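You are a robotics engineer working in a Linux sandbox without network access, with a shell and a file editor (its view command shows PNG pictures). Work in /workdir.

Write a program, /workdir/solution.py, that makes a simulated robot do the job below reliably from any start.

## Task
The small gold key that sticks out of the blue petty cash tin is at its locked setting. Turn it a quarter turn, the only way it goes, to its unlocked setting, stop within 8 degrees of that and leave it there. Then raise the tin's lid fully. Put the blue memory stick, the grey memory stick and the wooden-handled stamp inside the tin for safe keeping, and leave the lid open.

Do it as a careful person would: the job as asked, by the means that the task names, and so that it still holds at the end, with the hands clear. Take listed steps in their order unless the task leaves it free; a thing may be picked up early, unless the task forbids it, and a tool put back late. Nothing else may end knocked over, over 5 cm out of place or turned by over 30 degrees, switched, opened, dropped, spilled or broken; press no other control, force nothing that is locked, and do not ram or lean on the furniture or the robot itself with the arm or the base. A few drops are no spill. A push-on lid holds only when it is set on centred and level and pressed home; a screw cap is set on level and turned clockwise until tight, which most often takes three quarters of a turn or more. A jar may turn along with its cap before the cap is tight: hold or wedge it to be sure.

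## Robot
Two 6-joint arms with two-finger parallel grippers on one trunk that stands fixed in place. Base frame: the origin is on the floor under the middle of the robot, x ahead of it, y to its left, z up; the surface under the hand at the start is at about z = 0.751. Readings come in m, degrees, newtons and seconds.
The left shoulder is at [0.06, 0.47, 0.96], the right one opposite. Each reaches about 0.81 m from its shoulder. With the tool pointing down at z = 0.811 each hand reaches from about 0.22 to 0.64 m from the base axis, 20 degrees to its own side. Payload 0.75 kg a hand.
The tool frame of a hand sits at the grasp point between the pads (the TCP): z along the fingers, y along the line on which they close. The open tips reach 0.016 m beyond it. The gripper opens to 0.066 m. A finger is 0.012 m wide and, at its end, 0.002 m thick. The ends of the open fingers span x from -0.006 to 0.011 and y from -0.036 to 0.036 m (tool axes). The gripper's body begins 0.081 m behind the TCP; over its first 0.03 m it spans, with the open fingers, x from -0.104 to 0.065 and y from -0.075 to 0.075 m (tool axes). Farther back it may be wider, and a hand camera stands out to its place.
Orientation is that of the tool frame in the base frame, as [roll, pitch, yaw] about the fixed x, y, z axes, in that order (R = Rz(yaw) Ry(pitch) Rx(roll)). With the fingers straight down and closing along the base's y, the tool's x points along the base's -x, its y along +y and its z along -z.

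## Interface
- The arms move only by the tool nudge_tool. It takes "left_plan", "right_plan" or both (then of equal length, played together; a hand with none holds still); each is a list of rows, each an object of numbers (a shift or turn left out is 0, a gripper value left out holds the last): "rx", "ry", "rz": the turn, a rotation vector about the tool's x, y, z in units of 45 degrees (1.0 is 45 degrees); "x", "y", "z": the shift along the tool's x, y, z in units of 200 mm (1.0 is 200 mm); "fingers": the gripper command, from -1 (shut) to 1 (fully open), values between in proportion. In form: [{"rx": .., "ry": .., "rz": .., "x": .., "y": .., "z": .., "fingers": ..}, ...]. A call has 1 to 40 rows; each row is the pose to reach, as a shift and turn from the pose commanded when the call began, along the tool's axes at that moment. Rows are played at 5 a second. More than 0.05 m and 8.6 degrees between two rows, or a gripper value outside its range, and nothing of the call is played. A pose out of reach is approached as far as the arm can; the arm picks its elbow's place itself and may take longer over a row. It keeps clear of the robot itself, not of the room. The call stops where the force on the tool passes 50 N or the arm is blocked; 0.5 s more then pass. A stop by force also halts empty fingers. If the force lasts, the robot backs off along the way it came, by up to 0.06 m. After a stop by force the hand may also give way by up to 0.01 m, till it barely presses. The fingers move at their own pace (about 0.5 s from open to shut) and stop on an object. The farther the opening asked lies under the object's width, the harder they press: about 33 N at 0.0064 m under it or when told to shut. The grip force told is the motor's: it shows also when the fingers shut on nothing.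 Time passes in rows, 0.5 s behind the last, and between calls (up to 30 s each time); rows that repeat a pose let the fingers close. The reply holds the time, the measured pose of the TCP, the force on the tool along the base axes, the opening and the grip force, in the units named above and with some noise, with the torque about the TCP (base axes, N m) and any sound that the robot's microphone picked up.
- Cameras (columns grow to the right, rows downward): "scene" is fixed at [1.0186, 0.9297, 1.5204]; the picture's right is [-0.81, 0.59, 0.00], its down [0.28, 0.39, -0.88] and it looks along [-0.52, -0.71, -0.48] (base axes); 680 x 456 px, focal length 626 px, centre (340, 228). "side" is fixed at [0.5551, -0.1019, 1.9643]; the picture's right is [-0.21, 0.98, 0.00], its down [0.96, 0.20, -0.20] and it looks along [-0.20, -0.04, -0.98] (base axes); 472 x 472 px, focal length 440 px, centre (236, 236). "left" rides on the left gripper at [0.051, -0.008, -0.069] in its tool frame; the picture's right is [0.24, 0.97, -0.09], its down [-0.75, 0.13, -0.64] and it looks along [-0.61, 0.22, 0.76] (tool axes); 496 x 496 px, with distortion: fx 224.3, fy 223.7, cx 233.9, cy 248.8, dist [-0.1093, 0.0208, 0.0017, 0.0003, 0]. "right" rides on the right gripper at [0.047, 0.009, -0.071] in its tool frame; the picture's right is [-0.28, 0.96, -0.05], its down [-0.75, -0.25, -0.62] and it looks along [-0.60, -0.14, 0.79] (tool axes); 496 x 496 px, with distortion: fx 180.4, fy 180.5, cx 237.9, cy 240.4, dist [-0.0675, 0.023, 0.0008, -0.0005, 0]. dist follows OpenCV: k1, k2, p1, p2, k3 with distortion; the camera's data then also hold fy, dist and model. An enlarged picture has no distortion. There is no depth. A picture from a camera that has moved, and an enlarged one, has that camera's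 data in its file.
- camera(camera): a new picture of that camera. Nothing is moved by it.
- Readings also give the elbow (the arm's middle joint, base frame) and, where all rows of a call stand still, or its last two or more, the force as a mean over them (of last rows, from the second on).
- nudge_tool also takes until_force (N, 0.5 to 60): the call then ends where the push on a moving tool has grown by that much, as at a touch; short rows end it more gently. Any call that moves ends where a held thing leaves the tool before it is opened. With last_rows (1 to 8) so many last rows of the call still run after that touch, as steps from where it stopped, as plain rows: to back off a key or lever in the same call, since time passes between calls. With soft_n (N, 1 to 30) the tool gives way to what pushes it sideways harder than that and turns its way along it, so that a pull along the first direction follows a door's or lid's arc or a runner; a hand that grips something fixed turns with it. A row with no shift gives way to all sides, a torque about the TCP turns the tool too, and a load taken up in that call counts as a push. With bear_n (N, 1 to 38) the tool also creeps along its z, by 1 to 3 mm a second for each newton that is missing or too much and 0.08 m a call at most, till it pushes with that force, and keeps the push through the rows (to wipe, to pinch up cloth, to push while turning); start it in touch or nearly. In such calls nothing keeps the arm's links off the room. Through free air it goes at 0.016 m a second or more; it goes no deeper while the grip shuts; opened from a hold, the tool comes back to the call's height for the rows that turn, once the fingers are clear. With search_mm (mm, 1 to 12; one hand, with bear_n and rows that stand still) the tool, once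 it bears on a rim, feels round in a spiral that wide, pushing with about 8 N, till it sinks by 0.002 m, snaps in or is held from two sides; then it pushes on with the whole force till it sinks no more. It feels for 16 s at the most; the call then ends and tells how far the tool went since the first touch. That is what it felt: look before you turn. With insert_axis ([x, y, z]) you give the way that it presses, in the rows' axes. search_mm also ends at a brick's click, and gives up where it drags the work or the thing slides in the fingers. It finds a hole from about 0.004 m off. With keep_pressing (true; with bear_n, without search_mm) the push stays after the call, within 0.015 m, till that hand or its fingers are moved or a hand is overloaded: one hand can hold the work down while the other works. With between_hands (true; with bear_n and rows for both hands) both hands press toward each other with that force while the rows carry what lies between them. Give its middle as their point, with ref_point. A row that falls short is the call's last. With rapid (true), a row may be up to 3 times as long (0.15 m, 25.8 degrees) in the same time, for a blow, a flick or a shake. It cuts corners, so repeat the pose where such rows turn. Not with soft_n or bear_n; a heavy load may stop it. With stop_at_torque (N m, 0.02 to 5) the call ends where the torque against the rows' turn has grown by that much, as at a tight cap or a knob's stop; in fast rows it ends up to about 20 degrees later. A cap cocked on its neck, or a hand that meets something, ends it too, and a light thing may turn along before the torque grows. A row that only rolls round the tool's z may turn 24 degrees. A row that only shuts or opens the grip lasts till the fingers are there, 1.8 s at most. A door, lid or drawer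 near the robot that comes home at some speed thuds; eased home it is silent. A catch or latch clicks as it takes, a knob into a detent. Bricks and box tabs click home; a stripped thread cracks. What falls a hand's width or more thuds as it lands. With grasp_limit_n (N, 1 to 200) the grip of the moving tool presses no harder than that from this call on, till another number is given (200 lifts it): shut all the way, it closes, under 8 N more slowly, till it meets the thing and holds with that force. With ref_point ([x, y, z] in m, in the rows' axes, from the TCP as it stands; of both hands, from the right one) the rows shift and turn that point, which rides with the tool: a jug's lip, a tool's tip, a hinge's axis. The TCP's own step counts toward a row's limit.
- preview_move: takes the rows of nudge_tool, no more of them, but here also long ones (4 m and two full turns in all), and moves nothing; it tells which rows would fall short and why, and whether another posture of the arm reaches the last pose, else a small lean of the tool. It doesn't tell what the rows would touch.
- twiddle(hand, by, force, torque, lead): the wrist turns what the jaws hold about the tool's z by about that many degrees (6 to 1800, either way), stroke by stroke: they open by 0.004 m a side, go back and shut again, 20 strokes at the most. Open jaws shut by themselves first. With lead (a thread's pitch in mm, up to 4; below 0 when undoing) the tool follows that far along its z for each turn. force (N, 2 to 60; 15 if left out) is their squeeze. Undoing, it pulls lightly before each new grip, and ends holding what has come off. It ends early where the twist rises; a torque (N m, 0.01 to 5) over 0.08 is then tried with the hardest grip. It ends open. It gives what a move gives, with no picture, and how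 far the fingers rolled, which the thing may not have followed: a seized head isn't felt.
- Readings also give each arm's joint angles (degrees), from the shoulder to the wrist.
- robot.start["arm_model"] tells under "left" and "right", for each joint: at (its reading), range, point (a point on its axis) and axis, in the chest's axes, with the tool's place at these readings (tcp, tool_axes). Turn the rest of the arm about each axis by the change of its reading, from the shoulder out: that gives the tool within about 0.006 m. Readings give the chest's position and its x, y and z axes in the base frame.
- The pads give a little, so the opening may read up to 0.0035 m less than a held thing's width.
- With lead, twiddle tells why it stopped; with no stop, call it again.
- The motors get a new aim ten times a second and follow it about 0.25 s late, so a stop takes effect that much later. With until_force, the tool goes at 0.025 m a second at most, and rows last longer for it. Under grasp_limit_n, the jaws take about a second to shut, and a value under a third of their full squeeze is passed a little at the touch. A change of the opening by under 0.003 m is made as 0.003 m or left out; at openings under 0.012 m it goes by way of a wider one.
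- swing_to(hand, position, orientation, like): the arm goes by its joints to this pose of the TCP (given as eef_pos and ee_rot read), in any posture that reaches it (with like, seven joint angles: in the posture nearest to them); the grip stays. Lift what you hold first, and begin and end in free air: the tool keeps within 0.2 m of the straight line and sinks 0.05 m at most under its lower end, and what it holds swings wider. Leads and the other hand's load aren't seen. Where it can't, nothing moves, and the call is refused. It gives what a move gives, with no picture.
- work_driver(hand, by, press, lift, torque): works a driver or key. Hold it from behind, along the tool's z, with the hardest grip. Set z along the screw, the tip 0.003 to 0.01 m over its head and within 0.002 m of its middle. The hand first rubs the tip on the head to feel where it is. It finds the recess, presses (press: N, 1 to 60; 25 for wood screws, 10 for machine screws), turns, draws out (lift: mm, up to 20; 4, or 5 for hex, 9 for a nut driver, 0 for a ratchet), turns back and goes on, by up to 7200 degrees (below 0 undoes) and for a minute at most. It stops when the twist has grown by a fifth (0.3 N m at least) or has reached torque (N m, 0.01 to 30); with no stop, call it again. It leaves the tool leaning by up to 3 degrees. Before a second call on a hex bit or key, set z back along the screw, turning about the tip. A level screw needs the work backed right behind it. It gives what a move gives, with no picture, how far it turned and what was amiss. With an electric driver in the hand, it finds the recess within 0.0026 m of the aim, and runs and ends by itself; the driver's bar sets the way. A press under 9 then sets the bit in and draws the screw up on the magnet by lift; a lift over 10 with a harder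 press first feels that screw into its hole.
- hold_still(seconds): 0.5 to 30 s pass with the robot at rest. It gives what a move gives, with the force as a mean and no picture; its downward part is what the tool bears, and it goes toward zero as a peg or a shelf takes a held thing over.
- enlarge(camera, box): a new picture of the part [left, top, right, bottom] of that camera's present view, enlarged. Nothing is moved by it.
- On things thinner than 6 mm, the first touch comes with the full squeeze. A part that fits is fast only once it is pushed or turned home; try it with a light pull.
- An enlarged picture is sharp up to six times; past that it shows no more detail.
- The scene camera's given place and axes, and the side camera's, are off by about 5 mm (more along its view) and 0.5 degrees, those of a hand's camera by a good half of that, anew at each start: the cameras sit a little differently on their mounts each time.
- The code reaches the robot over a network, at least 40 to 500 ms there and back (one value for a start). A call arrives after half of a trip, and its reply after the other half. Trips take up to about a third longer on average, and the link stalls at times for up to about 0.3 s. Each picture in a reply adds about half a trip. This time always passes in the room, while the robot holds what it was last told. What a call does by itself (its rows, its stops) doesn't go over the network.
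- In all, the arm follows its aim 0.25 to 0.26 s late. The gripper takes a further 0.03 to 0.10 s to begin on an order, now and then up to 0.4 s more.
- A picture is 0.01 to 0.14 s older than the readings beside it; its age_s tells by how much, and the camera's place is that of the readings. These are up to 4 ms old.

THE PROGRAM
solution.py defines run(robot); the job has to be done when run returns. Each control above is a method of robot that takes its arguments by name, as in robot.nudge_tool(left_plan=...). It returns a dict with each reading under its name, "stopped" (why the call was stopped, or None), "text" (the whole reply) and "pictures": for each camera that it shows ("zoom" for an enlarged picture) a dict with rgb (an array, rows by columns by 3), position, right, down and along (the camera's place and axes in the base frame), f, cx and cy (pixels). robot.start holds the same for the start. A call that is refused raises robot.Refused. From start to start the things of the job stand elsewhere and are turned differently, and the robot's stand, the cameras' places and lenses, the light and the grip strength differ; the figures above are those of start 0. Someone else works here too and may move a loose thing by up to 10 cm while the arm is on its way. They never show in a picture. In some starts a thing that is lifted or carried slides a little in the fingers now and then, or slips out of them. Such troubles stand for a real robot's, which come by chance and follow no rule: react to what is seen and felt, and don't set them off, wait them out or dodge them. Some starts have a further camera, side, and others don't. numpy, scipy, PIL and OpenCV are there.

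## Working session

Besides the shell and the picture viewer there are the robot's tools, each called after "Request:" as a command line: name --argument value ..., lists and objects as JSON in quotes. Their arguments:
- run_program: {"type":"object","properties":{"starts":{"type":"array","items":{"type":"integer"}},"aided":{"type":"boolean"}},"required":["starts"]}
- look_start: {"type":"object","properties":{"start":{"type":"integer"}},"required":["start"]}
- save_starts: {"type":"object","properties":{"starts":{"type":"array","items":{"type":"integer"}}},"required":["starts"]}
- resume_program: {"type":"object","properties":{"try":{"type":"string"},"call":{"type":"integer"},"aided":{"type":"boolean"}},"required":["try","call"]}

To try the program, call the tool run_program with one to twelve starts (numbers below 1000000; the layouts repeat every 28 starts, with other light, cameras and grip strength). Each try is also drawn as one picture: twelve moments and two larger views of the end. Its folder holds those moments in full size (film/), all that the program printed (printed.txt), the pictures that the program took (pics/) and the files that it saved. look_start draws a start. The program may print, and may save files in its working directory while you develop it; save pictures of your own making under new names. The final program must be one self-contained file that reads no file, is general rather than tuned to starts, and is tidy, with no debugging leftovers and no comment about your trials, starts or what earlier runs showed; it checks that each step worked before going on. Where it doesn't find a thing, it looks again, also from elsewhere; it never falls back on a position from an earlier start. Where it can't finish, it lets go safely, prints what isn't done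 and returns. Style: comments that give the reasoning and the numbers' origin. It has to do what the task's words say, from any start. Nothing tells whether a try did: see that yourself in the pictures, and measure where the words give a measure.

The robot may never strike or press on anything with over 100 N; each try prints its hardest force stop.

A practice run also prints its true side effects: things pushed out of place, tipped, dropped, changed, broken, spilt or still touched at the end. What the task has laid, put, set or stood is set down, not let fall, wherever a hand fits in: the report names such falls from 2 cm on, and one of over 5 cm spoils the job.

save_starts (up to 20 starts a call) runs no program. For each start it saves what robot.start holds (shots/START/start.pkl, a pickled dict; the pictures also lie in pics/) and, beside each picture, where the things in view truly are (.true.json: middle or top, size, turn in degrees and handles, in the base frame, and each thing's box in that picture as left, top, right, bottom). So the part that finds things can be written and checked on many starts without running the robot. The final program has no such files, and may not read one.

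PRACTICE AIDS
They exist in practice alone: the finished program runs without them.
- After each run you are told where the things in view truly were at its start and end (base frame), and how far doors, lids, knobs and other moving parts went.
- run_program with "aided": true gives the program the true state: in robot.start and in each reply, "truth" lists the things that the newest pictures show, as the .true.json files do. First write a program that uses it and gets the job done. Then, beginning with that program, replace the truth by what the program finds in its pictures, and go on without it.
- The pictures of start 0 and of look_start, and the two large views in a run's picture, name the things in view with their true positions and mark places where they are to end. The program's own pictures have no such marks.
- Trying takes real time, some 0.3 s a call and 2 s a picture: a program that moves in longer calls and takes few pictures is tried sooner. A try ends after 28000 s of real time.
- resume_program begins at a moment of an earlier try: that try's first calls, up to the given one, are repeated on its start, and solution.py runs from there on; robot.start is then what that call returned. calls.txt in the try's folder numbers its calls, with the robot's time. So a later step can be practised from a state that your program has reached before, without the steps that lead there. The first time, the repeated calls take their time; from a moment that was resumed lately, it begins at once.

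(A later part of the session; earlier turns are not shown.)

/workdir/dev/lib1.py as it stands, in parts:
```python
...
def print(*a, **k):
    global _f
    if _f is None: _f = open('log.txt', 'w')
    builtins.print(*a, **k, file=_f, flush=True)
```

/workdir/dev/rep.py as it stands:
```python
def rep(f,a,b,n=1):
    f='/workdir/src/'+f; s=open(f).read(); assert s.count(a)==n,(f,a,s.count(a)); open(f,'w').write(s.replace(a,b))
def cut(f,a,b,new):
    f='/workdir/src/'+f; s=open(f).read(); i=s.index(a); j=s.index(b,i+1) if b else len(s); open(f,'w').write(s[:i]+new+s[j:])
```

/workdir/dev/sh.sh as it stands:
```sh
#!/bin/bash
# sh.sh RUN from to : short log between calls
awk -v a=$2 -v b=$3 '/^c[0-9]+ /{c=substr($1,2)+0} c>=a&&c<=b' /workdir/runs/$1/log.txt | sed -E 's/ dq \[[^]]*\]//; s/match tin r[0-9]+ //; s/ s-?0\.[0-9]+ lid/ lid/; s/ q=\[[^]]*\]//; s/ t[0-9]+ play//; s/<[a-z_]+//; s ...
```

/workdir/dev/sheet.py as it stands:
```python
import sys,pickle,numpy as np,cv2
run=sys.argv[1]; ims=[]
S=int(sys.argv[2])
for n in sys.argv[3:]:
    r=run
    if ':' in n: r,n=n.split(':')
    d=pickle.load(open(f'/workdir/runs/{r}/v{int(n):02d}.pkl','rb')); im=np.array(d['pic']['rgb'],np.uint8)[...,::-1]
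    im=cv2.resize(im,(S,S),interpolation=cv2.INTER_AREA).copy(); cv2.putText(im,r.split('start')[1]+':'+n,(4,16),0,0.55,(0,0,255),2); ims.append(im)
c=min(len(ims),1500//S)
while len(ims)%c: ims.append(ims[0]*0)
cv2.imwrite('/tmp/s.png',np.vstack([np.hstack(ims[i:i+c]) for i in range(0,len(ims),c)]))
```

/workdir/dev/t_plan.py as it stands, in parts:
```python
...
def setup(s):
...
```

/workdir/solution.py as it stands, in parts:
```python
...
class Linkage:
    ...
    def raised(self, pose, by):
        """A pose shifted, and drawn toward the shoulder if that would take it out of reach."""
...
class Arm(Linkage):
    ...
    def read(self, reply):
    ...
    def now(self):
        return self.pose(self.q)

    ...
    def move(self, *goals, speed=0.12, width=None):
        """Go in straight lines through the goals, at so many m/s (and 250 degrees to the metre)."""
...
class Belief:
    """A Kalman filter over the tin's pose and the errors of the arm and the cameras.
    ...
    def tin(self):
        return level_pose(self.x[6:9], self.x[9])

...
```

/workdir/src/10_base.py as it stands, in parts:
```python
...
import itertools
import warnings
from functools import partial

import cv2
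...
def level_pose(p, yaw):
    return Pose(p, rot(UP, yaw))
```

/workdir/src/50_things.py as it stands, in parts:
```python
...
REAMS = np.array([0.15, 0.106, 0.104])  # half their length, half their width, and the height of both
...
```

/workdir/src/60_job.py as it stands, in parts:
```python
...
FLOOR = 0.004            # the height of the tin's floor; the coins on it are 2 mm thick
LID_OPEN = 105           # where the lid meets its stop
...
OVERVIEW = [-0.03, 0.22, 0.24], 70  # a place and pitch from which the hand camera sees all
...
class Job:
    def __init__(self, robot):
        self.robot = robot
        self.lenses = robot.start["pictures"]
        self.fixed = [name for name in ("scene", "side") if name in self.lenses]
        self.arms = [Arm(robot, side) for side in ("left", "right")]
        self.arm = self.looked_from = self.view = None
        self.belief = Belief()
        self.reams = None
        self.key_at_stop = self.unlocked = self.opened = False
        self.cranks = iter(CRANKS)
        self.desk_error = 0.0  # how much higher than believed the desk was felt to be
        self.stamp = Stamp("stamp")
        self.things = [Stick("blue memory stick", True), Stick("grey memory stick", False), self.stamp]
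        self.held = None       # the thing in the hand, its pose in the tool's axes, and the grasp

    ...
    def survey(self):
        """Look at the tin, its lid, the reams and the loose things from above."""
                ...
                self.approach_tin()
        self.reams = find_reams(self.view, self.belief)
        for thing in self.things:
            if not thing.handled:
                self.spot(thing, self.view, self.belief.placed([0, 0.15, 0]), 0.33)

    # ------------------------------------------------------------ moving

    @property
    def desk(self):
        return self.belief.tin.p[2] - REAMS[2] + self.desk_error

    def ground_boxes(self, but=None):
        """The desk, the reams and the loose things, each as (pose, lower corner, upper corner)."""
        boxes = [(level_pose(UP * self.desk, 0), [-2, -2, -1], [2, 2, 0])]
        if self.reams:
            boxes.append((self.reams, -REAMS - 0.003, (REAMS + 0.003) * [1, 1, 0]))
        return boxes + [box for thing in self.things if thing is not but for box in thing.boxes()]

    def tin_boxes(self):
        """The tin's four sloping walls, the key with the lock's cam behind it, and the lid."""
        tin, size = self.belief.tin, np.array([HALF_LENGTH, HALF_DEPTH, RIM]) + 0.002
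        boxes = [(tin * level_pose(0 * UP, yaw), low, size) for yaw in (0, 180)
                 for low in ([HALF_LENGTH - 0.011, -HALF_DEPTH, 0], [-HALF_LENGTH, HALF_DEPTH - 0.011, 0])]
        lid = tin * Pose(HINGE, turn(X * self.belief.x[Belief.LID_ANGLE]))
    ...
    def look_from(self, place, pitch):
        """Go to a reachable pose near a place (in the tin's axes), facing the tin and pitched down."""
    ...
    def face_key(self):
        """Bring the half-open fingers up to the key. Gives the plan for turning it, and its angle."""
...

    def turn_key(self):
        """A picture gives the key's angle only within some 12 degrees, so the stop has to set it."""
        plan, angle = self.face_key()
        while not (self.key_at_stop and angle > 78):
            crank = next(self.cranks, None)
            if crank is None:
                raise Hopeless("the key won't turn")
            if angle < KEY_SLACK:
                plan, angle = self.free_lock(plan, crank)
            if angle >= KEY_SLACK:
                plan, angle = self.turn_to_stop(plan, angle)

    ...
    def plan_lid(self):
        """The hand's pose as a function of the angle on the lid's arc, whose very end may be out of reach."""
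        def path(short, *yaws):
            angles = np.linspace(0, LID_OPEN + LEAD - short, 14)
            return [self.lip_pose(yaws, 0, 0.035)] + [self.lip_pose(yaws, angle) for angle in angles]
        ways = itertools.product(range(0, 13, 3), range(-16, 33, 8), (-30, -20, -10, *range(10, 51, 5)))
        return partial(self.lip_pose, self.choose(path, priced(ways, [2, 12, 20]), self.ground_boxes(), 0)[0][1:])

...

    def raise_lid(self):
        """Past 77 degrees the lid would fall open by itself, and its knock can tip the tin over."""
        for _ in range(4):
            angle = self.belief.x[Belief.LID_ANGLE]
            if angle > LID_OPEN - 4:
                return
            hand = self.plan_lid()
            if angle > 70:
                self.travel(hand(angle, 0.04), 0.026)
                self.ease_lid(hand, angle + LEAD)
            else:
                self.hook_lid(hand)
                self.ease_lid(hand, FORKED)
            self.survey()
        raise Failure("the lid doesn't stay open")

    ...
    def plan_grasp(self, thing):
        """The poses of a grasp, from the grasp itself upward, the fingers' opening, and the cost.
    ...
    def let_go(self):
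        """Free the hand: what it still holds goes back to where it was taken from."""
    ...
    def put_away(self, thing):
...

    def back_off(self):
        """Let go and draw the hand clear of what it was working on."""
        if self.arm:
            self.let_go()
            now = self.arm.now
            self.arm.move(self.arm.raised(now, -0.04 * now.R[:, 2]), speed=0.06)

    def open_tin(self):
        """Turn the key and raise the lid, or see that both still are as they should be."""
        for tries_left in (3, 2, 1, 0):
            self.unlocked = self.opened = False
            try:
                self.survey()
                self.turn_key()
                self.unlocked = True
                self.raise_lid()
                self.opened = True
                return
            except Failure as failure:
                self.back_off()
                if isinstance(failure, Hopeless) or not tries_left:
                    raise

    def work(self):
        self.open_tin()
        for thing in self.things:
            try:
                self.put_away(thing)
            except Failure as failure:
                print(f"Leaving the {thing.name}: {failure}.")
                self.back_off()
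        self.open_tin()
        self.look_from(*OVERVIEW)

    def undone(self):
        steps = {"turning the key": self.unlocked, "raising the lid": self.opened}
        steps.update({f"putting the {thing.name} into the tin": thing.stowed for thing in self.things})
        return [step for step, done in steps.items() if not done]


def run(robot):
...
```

View /tmp/s.png

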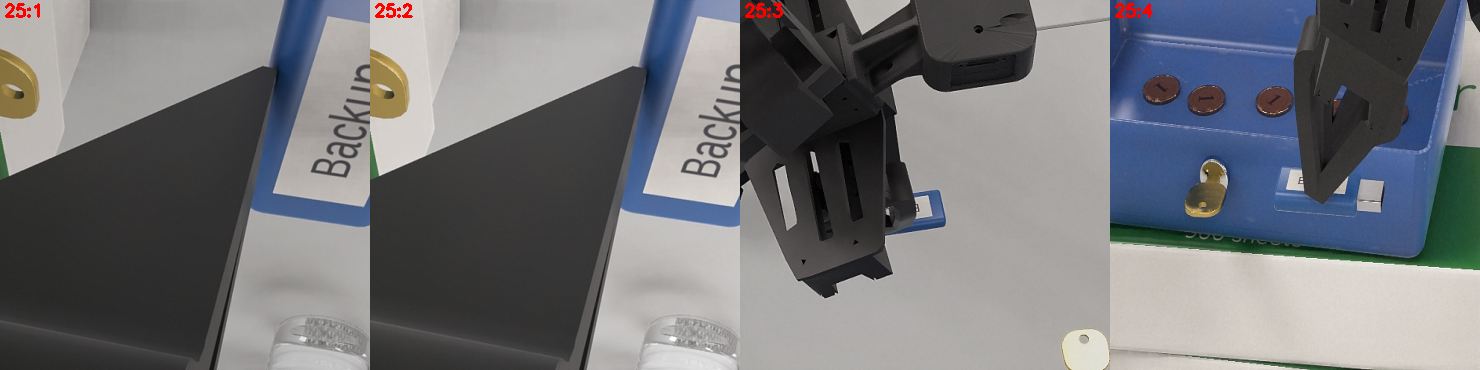

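```bash
cd /workdir && cat > /tmp/e.py <<'E'
exec(open('/workdir/dev/rep.py').read())
rep('10_base.py','''import warnings
from functools''','''import warnings
from contextlib import suppress
from functools''')
rep('60_job.py','''        self.key_at_stop = self.unlocked = self.opened = False
''','''        self.key_at_stop = False
''')
rep('60_job.py','''    def turn_key(self):
        """A picture gives the key's angle only within some 12 degrees, so the stop has to set it."""
        plan, angle = self.face_key()
        while not (self.key_at_stop and angle > 78):
''','''    @property
    def unlocked(self):
        """A picture gives the key's angle only within some 12 degrees, so the stop has to set it."""
        return self.key_at_stop and self.belief.x[Belief.KEY_ANGLE] > 90 - 12

    def turn_key(self):
        plan, angle = self.face_key()
        while not self.unlocked:
''')
rep('60_job.py','''    def raise_lid(self):
''','''    @property
    def opened(self):
        return self.belief.x[Belief.LID_ANGLE] > LID_OPEN - 4

    def raise_lid(self):
''')
cut('60_job.py','''        for _ in range(4):
            angle = self.belief.x[Belief.LID_ANGLE]''','''            if angle > 70:''','''        for _ in range(4):
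            if self.opened:
                return
            hand, angle = self.plan_lid(), self.belief.x[Belief.LID_ANGLE]
''')
cut('60_job.py','    def back_off(self):',None,'''    def back_off(self):
        """Let go and draw the hand clear of what it was working on, as far as that can be done."""
        if self.arm:
            with suppress(Failure):
                self.let_go()
            with suppress(Failure):
                self.arm.move(self.arm.raised(self.arm.now, -0.04 * self.arm.now.R[:, 2]), speed=0.06)

    def open_tin(self):
        """Turn the key and raise the lid, or see that both still are as they should be."""
        for tries_left in (3, 2, 1, 0):
            try:
                self.survey()
                self.turn_key()
                self.raise_lid()
                return
            except Failure as failure:
                if isinstance(failure, Hopeless) or not tries_left:
                    raise
                self.back_off()

    def work(self):
        self.open_tin()
        for thing in self.things:
            try:
                self.put_away(thing)
            except Failure as failure:
                print(f"Leaving the {thing.name}: {failure}.")
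                self.back_off()
        self.open_tin()

    def stand_clear(self):
        if self.arm and self.belief.tin.p.any():
            self.look_from(*OVERVIEW)

    def undone(self):
        steps = {"turning the key": self.unlocked, "raising the lid": self.opened}
        steps.update({f"putting the {thing.name} into the tin": thing.stowed for thing in self.things})
        return [step for step, done in steps.items() if not done]


def run(robot):
    job = Job(robot)
    with suppress(Failure, robot.Refused):
        try:
            job.work()
        except (Failure, robot.Refused) as failure:
            print(f"Giving up: {failure}.")
            job.back_off()
        job.stand_clear()
    for step in job.undone():
        print(f"Not done: {step}.")
''')
E
python /tmp/e.py; cat src/*.py dev/hooks.py > solution.py; python -c "import ast;ast.parse(open('solution.py').read())"; cat dev/dg.py
```

```text
import sys,glob,re
for d in sorted(sum([glob.glob(f'/workdir/runs/{a}*') for a in sys.argv[1:]],[])):
    try: L=open(d+'/log.txt').read().split('\n')
    except OSError: continue
    o=[]; who=''; c=''
    for i,l in enumerate(L):
        if re.match(r'c\d+ ',l): c=l.split()[0]
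        if ' PIC ' in l: who=l.split()[-1]
        m=re.search(r'match tin.* q=([\d.]+).* lid ([-\d.]+) key ([-\d.]+)',l)
        if m:
            t=re.search(r'lid ([-\d.]+|None) lock ([-\d.]+|None)( k-?\d+)?',l)
            if float(m[1])<.55: o.append(f'lowq({c},{m[1]})')
            if 'measure<' in who and ('key' in who or 'lock' in who): o.append(f"K{float(m[3]):.0f}"+(f"/{t[2]}{(t[3] or '').strip()}" if t else ''))
            if 'measure<' in who and 'lid' in who: o.append(f"L{float(m[2]):.0f}"+(f"/{t[1]}" if t else ''))
        if re.search(r'play (free_lock\S* n=6|turn_to_stop\S* n=1\d)',l): o.append('T'+l.split('tw=')[1].replace('0.','.'))
        if l.startswith('FAILURE') or l.startswith('CRASH') or l.startswith('REFUSED'): o.append(f'<<{c} {l[:90]}>>')
        if l.startswith('!!'): o.append(f'<{c} '+re.sub(r"nudge_tool|None|heard: |[\[\]']|\(the readings.*one|; the comm.*one","",l[3:]).strip()[:90]+'>')
        m=re.match(r'grasp (\w+) cost ([\d.]+)',l)
        if m: o.append(f'{m[1][0]}{float(m[2]):.0f}')
        m=re.match(r'place cost ([\d.]+)',l)
        if m: o.append(f'P{float(m[1]):.0f}')
        m=re.search(r'grip \(0,\) w=([\d.]+) gf=([\d.]+)',l)
        if m and float(m[1])>.003: o.append(f'w{float(m[1])*1000:.0f}')
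        if ' PIC ' in l and 'search' in who: o.append('SEARCH')
        if l.startswith('END'): o.append(l)
    print(d.split('/')[-1][4:],' '.join(o))
```

Request:
run_program --starts '[60,25,59,85,87,89,91,92]'

```text
start 60: the program ran to its end; ended at 220 s after 116 calls; force stops 0; side effects: none; picture: runs/047_start60/film.png
truly, at the start (base frame, m): petty cash tin lock middle [0.492, 0.186, 0.887], turned to 0.0 degrees (shut 0.0, open 90.0); petty cash tin lid middle [0.541, 0.134, 0.929], turned to -0.0 degrees (shut 0.0, open 105.0); backup memory stick middle [0.377, 0.2, 0.752], turned 135.0 degrees; archive memory stick middle [0.574, 0.389, 0.752], turned 127.0 degrees; petty cash tin middle [0.543, 0.132, 0.879], turned -136.0 degrees; paid stamp middle [0.313, 0.13, 0.787], turned 101.0 degrees; petty cash key middle [0.48, 0.198, 0.885], turned -136.0 degrees
truly, at the end (base frame, m): petty cash tin lock middle [0.506, 0.18, 0.885], turned to 90.0 degrees (shut 0.0, open 90.0); petty cash tin lid middle [0.645, 0.032, 0.987], turned to 105.0 degrees (shut 0.0, open 105.0); backup memory stick middle [0.545, 0.113, 0.863], turned -126.0 degrees; archive memory stick middle [0.565, 0.135, 0.861], turned 55.0 degrees; petty cash tin middle [0.555, 0.126, 0.879], turned -136.0 degrees; paid stamp middle [0.516, 0.062, 0.898], turned 95.0 degrees; petty cash key middle [0.492, 0.193, 0.885], turned 45.0 degrees; coin middle [0.57, 0.102, 0.858], turned -168.0 degrees; coin middle [0.6, 0.138, 0.858], turned 146.0 degrees; coin middle [0.626, 0.157, 0.858], turned 99.0 degrees; ream of paper middle [0.583, 0.12, 0.826], turned -138.0 degrees; ream of paper middle [0.583, 0.12, 0.774], turned -140.0 degrees; lid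 middle [0.637, 0.546, 0.958], turned 90.0 degrees
truly, parts that move: petty cash tin lock turns from 0 (shut) to 90 (open) degrees: 0 at the start, 0 to 90 on the way, 90 at the end; petty cash tin lid turns from 0 (shut) to 105 (open) degrees: -0 at the start, -0 to 105 on the way, 105 at the end

start 25: the program ran to its end; ended at 231 s after 136 calls; force stops 0; side effects: backup stick was dropped, not set down; backup memory stick was let fall 6 cm into its place; picture: runs/047_start25/film.png
truly, at the start (base frame, m): petty cash tin lock middle [0.493, 0.027, 0.885], turned to 0.0 degrees (shut 0.0, open 90.0); petty cash tin lid middle [0.496, -0.044, 0.927], turned to -0.0 degrees (shut 0.0, open 105.0); backup memory stick middle [0.401, 0.114, 0.75], turned 93.0 degrees; archive memory stick middle [0.637, 0.134, 0.75], turned 95.0 degrees; petty cash tin middle [0.497, -0.047, 0.877], turned -177.0 degrees; paid stamp middle [0.291, 0.227, 0.785], turned -4.0 degrees; petty cash key middle [0.492, 0.044, 0.883], turned -177.0 degrees; laptop lid middle [0.509, -0.653, 0.872], turned to 116.3 degrees (shut 0.0, open 116.0)
truly, at the end (base frame, m): petty cash tin lock middle [0.495, 0.025, 0.883], turned to 90.0 degrees (shut 0.0, open 90.0); petty cash tin lid middle [0.502, -0.178, 0.985], turned to 105.0 degrees (shut 0.0, open 105.0); backup memory stick middle [0.38, 0.064, 0.75], turned -90.0 degrees; cash box top [0.496, -0.048, 0.854], turned -178.0 degrees; archive memory stick middle [0.516, -0.084, 0.86], turned 62.0 degrees; petty cash tin middle [0.496, -0.048, 0.877], turned -178.0 degrees; paid stamp middle [0.439, -0.053, 0.896], turned 34.0 degrees; petty cash key middle [0.492, 0.043, 0.883], turned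 4.0 degrees; coin middle [0.493, -0.075, 0.856], turned 152.0 degrees; coin middle [0.537, -0.068, 0.856], turned 105.0 degrees; coin middle [0.569, -0.072, 0.856], turned 58.0 degrees; ream of paper middle [0.489, -0.068, 0.824], turned -175.0 degrees; ream of paper middle [0.489, -0.068, 0.772], turned -177.0 degrees; laptop lid middle [0.509, -0.653, 0.872], turned to 116.3 degrees (shut 0.0, open 116.0); lid middle [0.851, 0.208, 0.956], turned 90.0 degrees
truly, parts that move: petty cash tin lock turns from 0 (shut) to 90 (open) degrees: 0 at the start, 0 to 90 on the way, 90 at the end; petty cash tin lid turns from 0 (shut) to 105 (open) degrees: -0 at the start, -0 to 105 on the way, 105 at the end; laptop lid turns from 0 (shut) to 116 (open) degrees: 116.3 at the start, 116.3 to 116.3 on the way, 116.3 at the end; calculator divide key slides from 0 (shut) to 2 (open) mm: -0 at the start, -0 to -0 on the way, -0 at the end; calculator power-off key slides from 0 (shut) to 2 (open) mm: -0 at the start, -0 to -0 on the way, -0 at the end; calculator times key slides from 0 (shut) to 2 (open) mm: -0 at the start, -0 to -0 on the way, -0 at the end; calculator root key slides from 0 (shut) to 2 (open) mm: -0 at the start, -0 to -0 on the way, -0 at the end
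Leaving the blue memory stick: it wasn't found.
Not done: putting the blue memory stick into the tin.

start 59: the program ran to its end; ended at 193 s after 111 calls; force stops 0; side effects: none; picture: runs/047_start59/film.png
truly, at the start (base frame, m): petty cash tin lock middle [0.49, 0.058, 0.883], turned to 0.0 degrees (shut 0.0, open 90.0); petty cash tin lid middle [0.483, -0.013, 0.925], turned to -0.0 degrees (shut 0.0, open 105.0); backup memory stick middle [0.396, 0.155, 0.748], turned 82.0 degrees; archive memory stick middle [0.671, 0.159, 0.748], turned 83.0 degrees; petty cash tin middle [0.483, -0.015, 0.875], turned 175.0 degrees; paid stamp middle [0.282, 0.218, 0.783], turned 108.0 degrees; petty cash key middle [0.49, 0.076, 0.881], turned 175.0 degrees; laptop lid middle [0.463, -0.632, 0.87], turned to 116.3 degrees (shut 0.0, open 116.0)
truly, at the end (base frame, m): petty cash tin lock middle [0.49, 0.052, 0.881], turned to 90.0 degrees (shut 0.0, open 90.0); petty cash tin lid middle [0.471, -0.151, 0.983], turned to 105.0 degrees (shut 0.0, open 105.0); backup memory stick middle [0.498, -0.023, 0.858], turned -120.0 degrees; cash box top [0.482, -0.021, 0.852], turned 175.0 degrees; archive memory stick middle [0.484, -0.056, 0.859], turned 41.0 degrees; petty cash tin middle [0.482, -0.021, 0.875], turned 175.0 degrees; paid stamp middle [0.411, -0.018, 0.894], turned 71.0 degrees; petty cash key middle [0.49, 0.069, 0.881], turned 5.0 degrees; coin middle [0.433, -0.039, 0.853], turned -169.0 degrees; coin middle [0.52, -0.047, 0.853], turned 97.0 degrees; coin middle [0.552, -0.054, 0.853], turned 50.0 degrees; ream of paper middle [0.493, -0.047, 0.822], turned -180.0 degrees; lid middle [0.808, 0.222, 0.954],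 turned 83.0 degrees; laptop lid middle [0.463, -0.632, 0.87], turned to 116.3 degrees (shut 0.0, open 116.0); ream of paper middle [0.493, -0.047, 0.77], turned 178.0 degrees; water bottle middle [0.808, 0.222, 0.851], turned 83.0 degrees
truly, parts that move: petty cash tin lock turns from 0 (shut) to 90 (open) degrees: 0 at the start, 0 to 90 on the way, 90 at the end; petty cash tin lid turns from 0 (shut) to 105 (open) degrees: -0 at the start, -0 to 105 on the way, 105 at the end; laptop lid turns from 0 (shut) to 116 (open) degrees: 116.3 at the start, 116.3 to 116.3 on the way, 116.3 at the end

start 85: the program ran to its end; ended at 172 s after 113 calls; force stops 0; side effects: none; picture: runs/047_start85/film.png
truly, at the start (base frame, m): petty cash tin lock middle [0.512, 0.062, 0.89], turned to 0.0 degrees (shut 0.0, open 90.0); petty cash tin lid middle [0.515, -0.008, 0.931], turned to -0.0 degrees (shut 0.0, open 105.0); backup memory stick middle [0.41, 0.175, 0.755], turned 91.0 degrees; archive memory stick middle [0.685, 0.189, 0.755], turned 92.0 degrees; petty cash tin middle [0.516, -0.011, 0.882], turned -177.0 degrees; paid stamp middle [0.331, 0.243, 0.79], turned -130.0 degrees; laptop lid middle [0.508, -0.612, 0.877], turned to 116.3 degrees (shut 0.0, open 116.0); petty cash key middle [0.51, 0.08, 0.888], turned -177.0 degrees
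truly, at the end (base frame, m): petty cash tin lock middle [0.514, 0.062, 0.887], turned to 87.8 degrees (shut 0.0, open 90.0); petty cash tin lid middle [0.521, -0.142, 0.989], turned to 105.0 degrees (shut 0.0, open 105.0); backup memory stick middle [0.536, -0.026, 0.864], turned 65.0 degrees; cash box top [0.515, -0.012, 0.859], turned -178.0 degrees; archive memory stick middle [0.499, -0.048, 0.865], turned 46.0 degrees; petty cash tin middle [0.515, -0.012, 0.882], turned -178.0 degrees; paid stamp middle [0.442, -0.017, 0.9], turned -86.0 degrees; petty cash key middle [0.511, 0.079, 0.888], turned 7.0 degrees; coin middle [0.468, -0.036, 0.86], turned -162.0 degrees; coin middle [0.513, -0.039, 0.86], turned 151.0 degrees; coin middle [0.556, -0.032, 0.86], turned 104.0 degrees; coin middle [0.589, -0.036, 0.86], turned 57.0 degrees; ream of paper middle [0.525, -0.026, 0.829], turned -179.0 degrees; laptop lid middle [0.508, -0.612, 0.877], turned to 116.3 degrees (shut 0.0, open 116.0); lid middle [0.841, 0.251, 0.961], turned 66.0 degrees; ream of paper middle [0.525, -0.026, 0.777], turned 179.0 degrees
truly, parts that move: petty cash tin lock turns from 0 (shut) to 90 (open) degrees: 0 at the start, 0 to 90 on the way, 87.8 at the end; petty cash tin lid turns from 0 (shut) to 105 (open) degrees: -0 at the start, -0 to 105 on the way, 105 at the end; laptop lid turns from 0 (shut) to 116 (open) degrees: 116.3 at the start, 116.3 to 116.3 on the way, 116.3 at the end; calculator equals key slides from 0 (shut) to 2 (open) mm: -0 at the start, -0 to -0 on the way, -0 at the end

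start 87: the program ran to its end; ended at 187 s after 120 calls; force stops 0; side effects: none; picture: runs/047_start87/film.png
truly, at the start (base frame, m): petty cash tin lock middle [0.49, 0.058, 0.883], turned to 0.0 degrees (shut 0.0, open 90.0); petty cash tin lid middle [0.483, -0.013, 0.925], turned to -0.0 degrees (shut 0.0, open 105.0); backup memory stick middle [0.396, 0.155, 0.748], turned 82.0 degrees; archive memory stick middle [0.671, 0.159, 0.748], turned 83.0 degrees; petty cash tin middle [0.483, -0.015, 0.875], turned 175.0 degrees; paid stamp middle [0.282, 0.218, 0.783], turned 108.0 degrees; petty cash key middle [0.49, 0.076, 0.881], turned 175.0 degrees; ream of paper middle [0.493, -0.047, 0.822], turned -180.0 degrees
truly, at the end (base frame, m): petty cash tin lock middle [0.492, 0.051, 0.881], turned to 90.0 degrees (shut 0.0, open 90.0); petty cash tin lid middle [0.469, -0.152, 0.983], turned to 105.0 degrees (shut 0.0, open 105.0); backup memory stick middle [0.485, -0.024, 0.856], turned -122.0 degrees; cash box top [0.483, -0.022, 0.852], turned 174.0 degrees; archive memory stick middle [0.463, -0.055, 0.858], turned 39.0 degrees; petty cash tin middle [0.483, -0.022, 0.875], turned 174.0 degrees; paid stamp middle [0.411, -0.017, 0.894], turned 70.0 degrees; petty cash key middle [0.492, 0.069, 0.881], turned -1.0 degrees; coin middle [0.403, 0.017, 0.853], turned 2.0 degrees; coin middle [0.521, 0.0, 0.853], turned -139.0 degrees; coin middle [0.566, 0.001, 0.853], turned 174.0 degrees; coin middle [0.433, -0.038, 0.853], turned -170.0 degrees; coin middle [0.476, -0.048, 0.853], turned 143.0 degrees; coin middle [0.401, -0.041, 0.853], turned -123.0 degrees; coin middle [0.52, -0.048, 0.853], turned 96.0 degrees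; coin middle [0.552, -0.056, 0.853], turned 49.0 degrees
truly, parts that move: petty cash tin lock turns from 0 (shut) to 90 (open) degrees: 0 at the start, 0 to 90 on the way, 90 at the end; petty cash tin lid turns from 0 (shut) to 105 (open) degrees: -0 at the start, -0 to 105 on the way, 105 at the end

start 89: the program ran to its end; ended at 187 s after 135 calls; force stops 0; side effects: none; picture: runs/047_start89/film.png
truly, at the start (base frame, m): petty cash tin lock middle [0.517, 0.149, 0.884], turned to 0.0 degrees (shut 0.0, open 90.0); petty cash tin lid middle [0.51, 0.078, 0.926], turned to -0.0 degrees (shut 0.0, open 105.0); backup memory stick middle [0.415, 0.241, 0.749], turned 83.0 degrees; archive memory stick middle [0.68, 0.233, 0.749], turned 84.0 degrees; petty cash tin middle [0.509, 0.076, 0.876], turned 175.0 degrees; paid stamp middle [0.328, 0.358, 0.784], turned -164.0 degrees; laptop lid middle [0.484, -0.526, 0.871], turned to 116.3 degrees (shut 0.0, open 116.0); petty cash key middle [0.518, 0.167, 0.882], turned 175.0 degrees
truly, at the end (base frame, m): petty cash tin lock middle [0.518, 0.131, 0.882], turned to 90.0 degrees (shut 0.0, open 90.0); petty cash tin lid middle [0.503, -0.072, 0.984], turned to 105.0 degrees (shut 0.0, open 105.0); backup memory stick middle [0.512, 0.042, 0.86], turned 58.0 degrees; cash box top [0.511, 0.057, 0.853], turned 176.0 degrees; archive memory stick middle [0.578, 0.049, 0.86], turned 73.0 degrees; petty cash tin middle [0.511, 0.057, 0.876], turned 176.0 degrees; paid stamp middle [0.438, 0.06, 0.895], turned -116.0 degrees; petty cash key middle [0.517, 0.148, 0.882], turned -2.0 degrees; coin middle [0.543, 0.04, 0.855], turned 101.0 degrees; coin middle [0.454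, 0.037, 0.855], turned -165.0 degrees; ream of paper middle [0.509, 0.059, 0.823], turned -180.0 degrees; laptop lid middle [0.484, -0.526, 0.871], turned to 116.3 degrees (shut 0.0, open 116.0); lid middle [0.843, 0.352, 0.955], turned 83.0 degrees; ream of paper middle [0.509, 0.06, 0.771], turned 178.0 degrees; water bottle middle [0.843, 0.352, 0.852], turned 83.0 degrees
truly, parts that move: petty cash tin lock turns from 0 (shut) to 90 (open) degrees: 0 at the start, 0 to 90 on the way, 90 at the end; petty cash tin lid turns from 0 (shut) to 105 (open) degrees: -0 at the start, -0 to 105 on the way, 105 at the end; laptop lid turns from 0 (shut) to 116 (open) degrees: 116.3 at the start, 116.3 to 116.3 on the way, 116.3 at the end; calculator divide key slides from 0 (shut) to 2 (open) mm: -0 at the start, -0 to -0 on the way, -0 at the end; calculator power-off key slides from 0 (shut) to 2 (open) mm: -0 at the start, -0 to -0 on the way, -0 at the end; calculator times key slides from 0 (shut) to 2 (open) mm: -0 at the start, -0 to -0 on the way, -0 at the end; calculator root key slides from 0 (shut) to 2 (open) mm: -0 at the start, -0 to -0 on the way, -0 at the end

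start 91: the program ran to its end; ended at 201 s after 123 calls; force stops 0; side effects: none; picture: runs/047_start91/film.png
truly, at the start (base frame, m): petty cash tin lock middle [0.413, 0.045, 0.881], turned to 0.0 degrees (shut 0.0, open 90.0); petty cash tin lid middle [0.408, -0.026, 0.923], turned to -0.0 degrees (shut 0.0, open 105.0); backup memory stick middle [0.314, 0.128, 0.746], turned 90.0 degrees; archive memory stick middle [0.591, 0.155, 0.746], turned 91.0 degrees; petty cash tin middle [0.408, -0.029, 0.873], turned 177.0 degrees; paid stamp middle [0.321, 0.222, 0.781], turned -170.0 degrees; petty cash key middle [0.413, 0.062, 0.879], turned 177.0 degrees; laptop lid middle [0.394, -0.637, 0.868], turned to 116.3 degrees (shut 0.0, open 116.0); ream of paper middle [0.417, -0.051, 0.82], turned -179.0 degrees
truly, at the end (base frame, m): petty cash tin lock middle [0.413, 0.043, 0.879], turned to 90.0 degrees (shut 0.0, open 90.0); petty cash tin lid middle [0.401, -0.16, 0.981], turned to 105.0 degrees (shut 0.0, open 105.0); backup memory stick middle [0.407, -0.045, 0.856], turned -124.0 degrees; archive memory stick middle [0.455, -0.036, 0.856], turned 55.0 degrees; petty cash tin middle [0.408, -0.03, 0.873], turned 177.0 degrees; paid stamp middle [0.336, -0.027, 0.892], turned -115.0 degrees; petty cash key middle [0.413, 0.061, 0.879], turned 0.0 degrees; coin middle [0.359, -0.049, 0.851], turned -167.0 degrees; coin middle [0.447, -0.054, 0.851], turned 99.0 degrees; laptop lid middle [0.394, -0.637, 0.868], turned to 116.3 degrees (shut 0.0, open 116.0); coin middle [0.478, -0.061, 0.851], turned 52.0 degrees; ream of paper middle [0.417, -0.051, 0.82], turned -179.0 degrees; ream of paper middle [0.417, -0.051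, 0.768], turned 179.0 degrees; lid middle [0.769, 0.191, 0.952], turned 115.0 degrees
truly, parts that move: petty cash tin lock turns from 0 (shut) to 90 (open) degrees: 0 at the start, 0 to 90 on the way, 90 at the end; petty cash tin lid turns from 0 (shut) to 105 (open) degrees: -0 at the start, -0 to 105 on the way, 105 at the end; laptop lid turns from 0 (shut) to 116 (open) degrees: 116.3 at the start, 116.3 to 116.3 on the way, 116.3 at the end

start 92: the program ran to its end; ended at 179 s after 117 calls; force stops 0; side effects: none; picture: runs/047_start92/film.png
truly, at the start (base frame, m): petty cash tin lock middle [0.479, 0.048, 0.879], turned to 0.0 degrees (shut 0.0, open 90.0); petty cash tin lid middle [0.475, -0.023, 0.921], turned to -0.0 degrees (shut 0.0, open 105.0); backup memory stick middle [0.37, 0.161, 0.745], turned 85.0 degrees; archive memory stick middle [0.652, 0.122, 0.745], turned 91.0 degrees; petty cash tin middle [0.475, -0.025, 0.871], turned 178.0 degrees; paid stamp middle [0.313, 0.235, 0.78], turned -57.0 degrees; laptop lid middle [0.44, -0.64, 0.866], turned to 116.3 degrees (shut 0.0, open 116.0); petty cash key middle [0.479, 0.066, 0.877], turned 178.0 degrees
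truly, at the end (base frame, m): petty cash tin lock middle [0.481, 0.046, 0.877], turned to 90.0 degrees (shut 0.0, open 90.0); petty cash tin lid middle [0.468, -0.157, 0.979], turned to 105.0 degrees (shut 0.0, open 105.0); backup memory stick middle [0.475, -0.043, 0.854], turned -120.0 degrees; cash box top [0.476, -0.027, 0.849], turned 177.0 degrees; archive memory stick middle [0.512, -0.03, 0.854], turned 65.0 degrees; petty cash tin middle [0.476, -0.027, 0.871], turned 177.0 degrees; paid stamp middle [0.402, -0.025, 0.89], turned -57.0 degrees; petty cash key middle [0.481, 0.064, 0.877], turned 5.0 degrees; coin middle [0.437, 0.0, 0.85], turned -42.0 degrees; coin middle [0.513, -0.004, 0.85], turned -136.0 degrees; coin middle [0.427, -0.046, 0.85], turned -167.0 degrees; coin middle [0.516, -0.053, 0.85], turned 99.0 degrees; coin middle [0.546, -0.058, 0.85], turned 52.0 degrees; ream of paper middle [0.474, -0.055, 0.819], turned 180.0 degrees; laptop lid middle [0.44, -0.64, 0.866], turned to 116.3 degrees (shut 0.0, open 116.0); ream of paper middle [0.474, -0.055, 0.767], turned 178.0 degrees
truly, parts that move: petty cash tin lock turns from 0 (shut) to 90 (open) degrees: 0 at the start, 0 to 90 on the way, 90 at the end; petty cash tin lid turns from 0 (shut) to 105 (open) degrees: -0 at the start, -0 to 105 on the way, 105 at the end; laptop lid turns from 0 (shut) to 116 (open) degrees: 116.3 at the start, 116.3 to 116.3 on the way, 116.3 at the end
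```

```bash
cd /workdir; python dev/dg.py 047 | sed 's/\(SEARCH \)\{2,\}/SEARCH+ /g'; dev/sh.sh 047_start25 48 66 | grep -v "settle\|q=0" | cut -c1-150
```

```text
start25 lowq(c2,0.52) K19 T.22 K8 T-.03 K47 T.27 K101 L8 w13 b1 b1 w17 <c58 stopped in row 7 (left hand): the held thing left the tool> <<c58 FAILURE Stopped stopped in row 7 (left hand): the held thing left the tool; the commanded >> SEARCH+ <<c79 FAILURE Hopeless it wasn't found>> g9 g1 w17 P9 SEARCH+ s0 s0 w28 P0 K99 END t 230.7 calls 136 pics 38
start59 K2 T-.13 K50 T.35 K102 L9 w12 b1 b1 w17 P1 SEARCH g7 g0 w17 P2 s0 s0 w28 P0 K96 END t 193.1 calls 111 pics 26
start60 lowq(c2,0.53) K2 T.24 K19 T-.05 K42 T.33 K102 L9 w12 b1 b0 w17 P0 g6 g0 w17 P2 s0 s0 w28 P1 K100 END t 219.4 calls 116 pics 26
start85 lowq(c2,0.45) K6 T-.05 K50 T.37 K102 L8 w13 b0 b0 w17 P3 g5 g1 w17 P3 SEARCH s0 s0 w28 P0 K100 END t 171.9 calls 113 pics 26
start87 K10 T.27 K10 T-.04 K49 T.33 K101 L8 w12 b1 b1 w17 P1 g3 g0 w17 P7 s0 s0 w28 P0 K101 END t 187.0 calls 120 pics 26
start89 K1 T.22 K11 T.24 K15 T.26 K11 T-.02 K46 T.32 K101 L9 w12 b2 b3 w17 P1 SEARCH g7 g2 w17 P2 SEARCH s0 s0 w28 P0 K100 END t 186.6 calls 135 pics 30
start91 K1 T-.10 K46 T.33 K101 L9 w12 b3 b3 <<c44 FAILURE Failure it has moved>> SEARCH b0 b1 w17 P2 SEARCH g5 g0 w17 P1 SEARCH s0 s0 w28 P0 K100 END t 201.3 calls 123 pics 30
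start92 lowq(,0.54) lowq(,0.54) lowq(,0.54) lowq(c2,0.54) K1 T-.05 K53 T.31 K101 L8 w13 b1 b0 w17 P1 SEARCH g4 g3 w17 P8 SEARCH s0 s0 w28 P1 K99 END t 178.6 calls 117 pics 27
c48 PIC v11 hand measure
spot blue True [0.411 0.114 0.747] z0 0.743 yaw -177 up 1.0 sc [1.07]
spot grey True [0.647 0.134 0.747] z0 0.743 yaw -174 up 1.0 sc [0.96]
spot stamp False sc []
grasp blue cost 1.1 open 0.034 [0.411 0.116 0.763] z[ 0.43 -0.07 -0.9 ] y[-0.05 0.99 -0.1 ]
c49 travel n=22 p=[0.411 0.116 0.864] err=[0. 0.5 0.8] 0.3d F=[ 3. -4. 6.] w=0.0658
c50 PIC v12 hand glance
spot stamp False sc []
spot blue True [0.411 0.114 0.747] z0 0.743 yaw -177 up 1.0 sc [1.06]
grasp blue cost 0.6 open 0.034 [0.411 0.116 0.763] z[ 0.43 -0.07 -0.9 ] y[-0.05 0.99 -0.1 ]
c51 pick_up n=5 p=[0.41 0.116 0.798] err=[-0.6 0.2 0.3] 0.2d F=[ 0. -2. 5.] w=0.0338
c52 PIC v13 hand glance
spot stamp False sc []
spot blue True [0.41 0.114 0.747] z0 0.743 yaw -177 up 1.0 sc [1.03]
c53 pick_up n=2 p=[0.411 0.116 0.779] err=[ 0.3 -0.1 -0.2] 0.2d F=[ 2. -3. 5.] w=0.0338
c54 touch_down n=2 p=[0.41 0.116 0.767] err=[-0.3 0.5 -1.3] 0.4d F=[-1. 1. 5.] w=0.0338
c55 touch_down n=1 p=[0.41 0.116 0.767] err=[-0.3 -0.1 1.5] 0.2d F=[-1. -0. 9.] w=0.0341
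c56 touch_down n=1 p=[0.41 0.116 0.767] err=[-0.1 -0.4 4.4] 0.1d F=[-6. 5. 15.] w=0.0346
c57 pick_up n=1 p=[0.41 0.115 0.766] err=[ 0.1 -0.4 -0.6] 0.4d F=[-2. 5. 0.] w=0.0338
c58 grip (0,) w=0.017 p=[0.4106 0.1152 0.7663] F=[0. 2. 1.]
!! nudge_tool stopped in row 7 (left hand): the held thing left the tool; the commanded pose is now the measured one []
FAILURE Stopped stopped in row 7 (left hand): the held thing left the tool; the commanded pose is now the measured one
c60 grip (0.03,) w=0.03 p=[0.41 0.1159 0.8712] F=[ 2. -1. 1.]
c62 travel n=21 p=[0.465 0.17 1.089] err=[-1. 0. 1.5] 0.4d F=[-10. 8. -11.] w=0.066
c63 PIC v14 hand search
spot blue False sc []
c64 travel n=12 p=[0.314 0.242 1.006] err=[ 1.3 -2.1 -1.1] 0.3d F=[10. -9. 4.] w=0.066
c65 PIC v15 hand search
spot blue False sc []
c66 travel n=10 p=[0.28 0.063 1.01 ] err=[0.6 1.6 2.1] 0.3d F=[-5. 11. -5.] w=0.066
```

```bash
cd /workdir && python dev/sheet.py 047_start25 480 14 15 16
```

```text
(no output)
```

View /tmp/s.png

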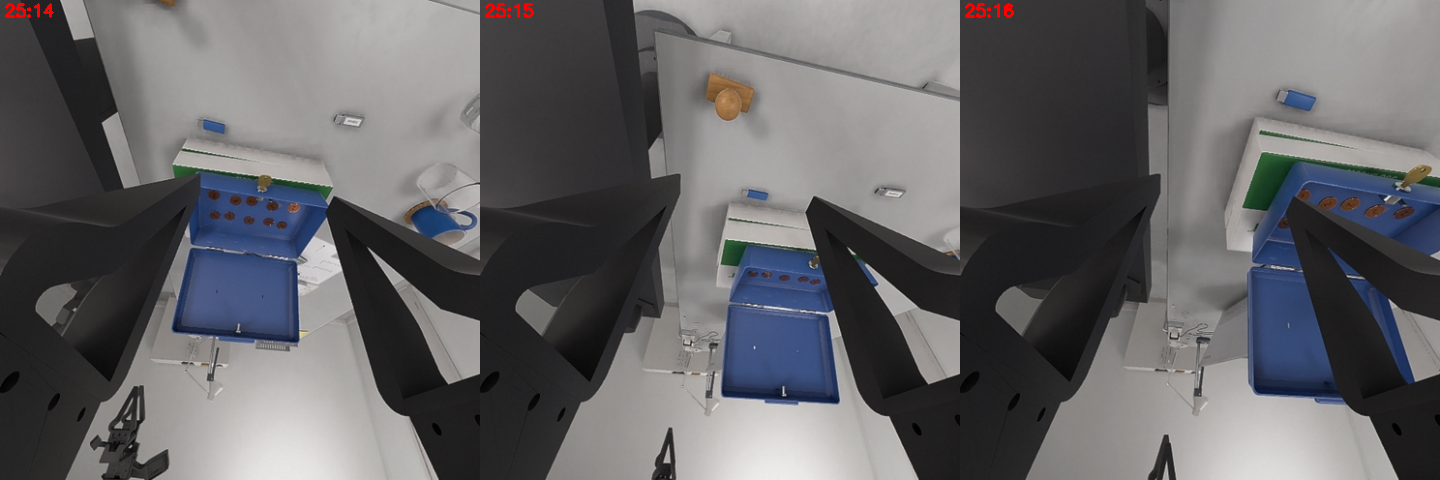

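```bash
cd /workdir && cat > dev/t_map.py <<'E'
exec(open('/workdir/dev/t_plan.py').read().split("def describe")[0])
def one(a):
    s,n,z=a; j=setup(s); j.belief.x[11]=105; th=j.things[0]; j.things[1].pose=j.stamp.pose=None; o=f"{s} n{n:.3f} "
    for u in ((-.2,-.13,-.06,0,.06,.13,.2,.27) if z else (-.085,-.05,0,.05,.085)):
        for yaw in (0,45,90,135):
            ext=abs(np.sin(np.radians(yaw)))*.02
            th.pose=(j.reams*level_pose([u,REAMS[1]+n+ext,-REAMS[2]],yaw)) if z else j.belief.tin*level_pose([u,n,FLOOR],yaw)
            c=j.plan_grasp(th)[1]; o+='.' if c<20 else '+' if c<66 else 'X'
        o+=' '
    return o
if __name__=='__main__':
    print('\n'.join(Pool(2).map(one,[(s,n,z) for s in map(int,sys.argv[1:]) for n,z in [(.012,1),(.026,1),(.04,1),(.06,1),(.1,1),(.18,1),(.045,0),(0,0),(-.045,0)]],1)))
E
time OMP_NUM_THREADS=1 python dev/t_map.py 25
```

```text
25 n0.012 .... .... .... +... .... XX.. X++. XXXX 
25 n0.026 .... .... .... .... .... X... X.+. XXXX 
25 n0.040 .... .... .... .... .... +... X... XXXX 
25 n0.060 .... .... .... .... .... .... .... XXXX 
25 n0.100 .... .... .... .... .... .... .... XXX+ 
25 n0.180 .... .... .... .... .... .... .... .... 
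25 n0.045 ++.+ ++.+ ++++ ++++ XXX+ 
25 n0.000 .+++ .... .+.. ++++ ++X+ 
25 n-0.045 ++++ ++.+ +.+. X++. XXX+ 
real	1m4.935s
user	1m48.457s
sys	0m0.181s
```

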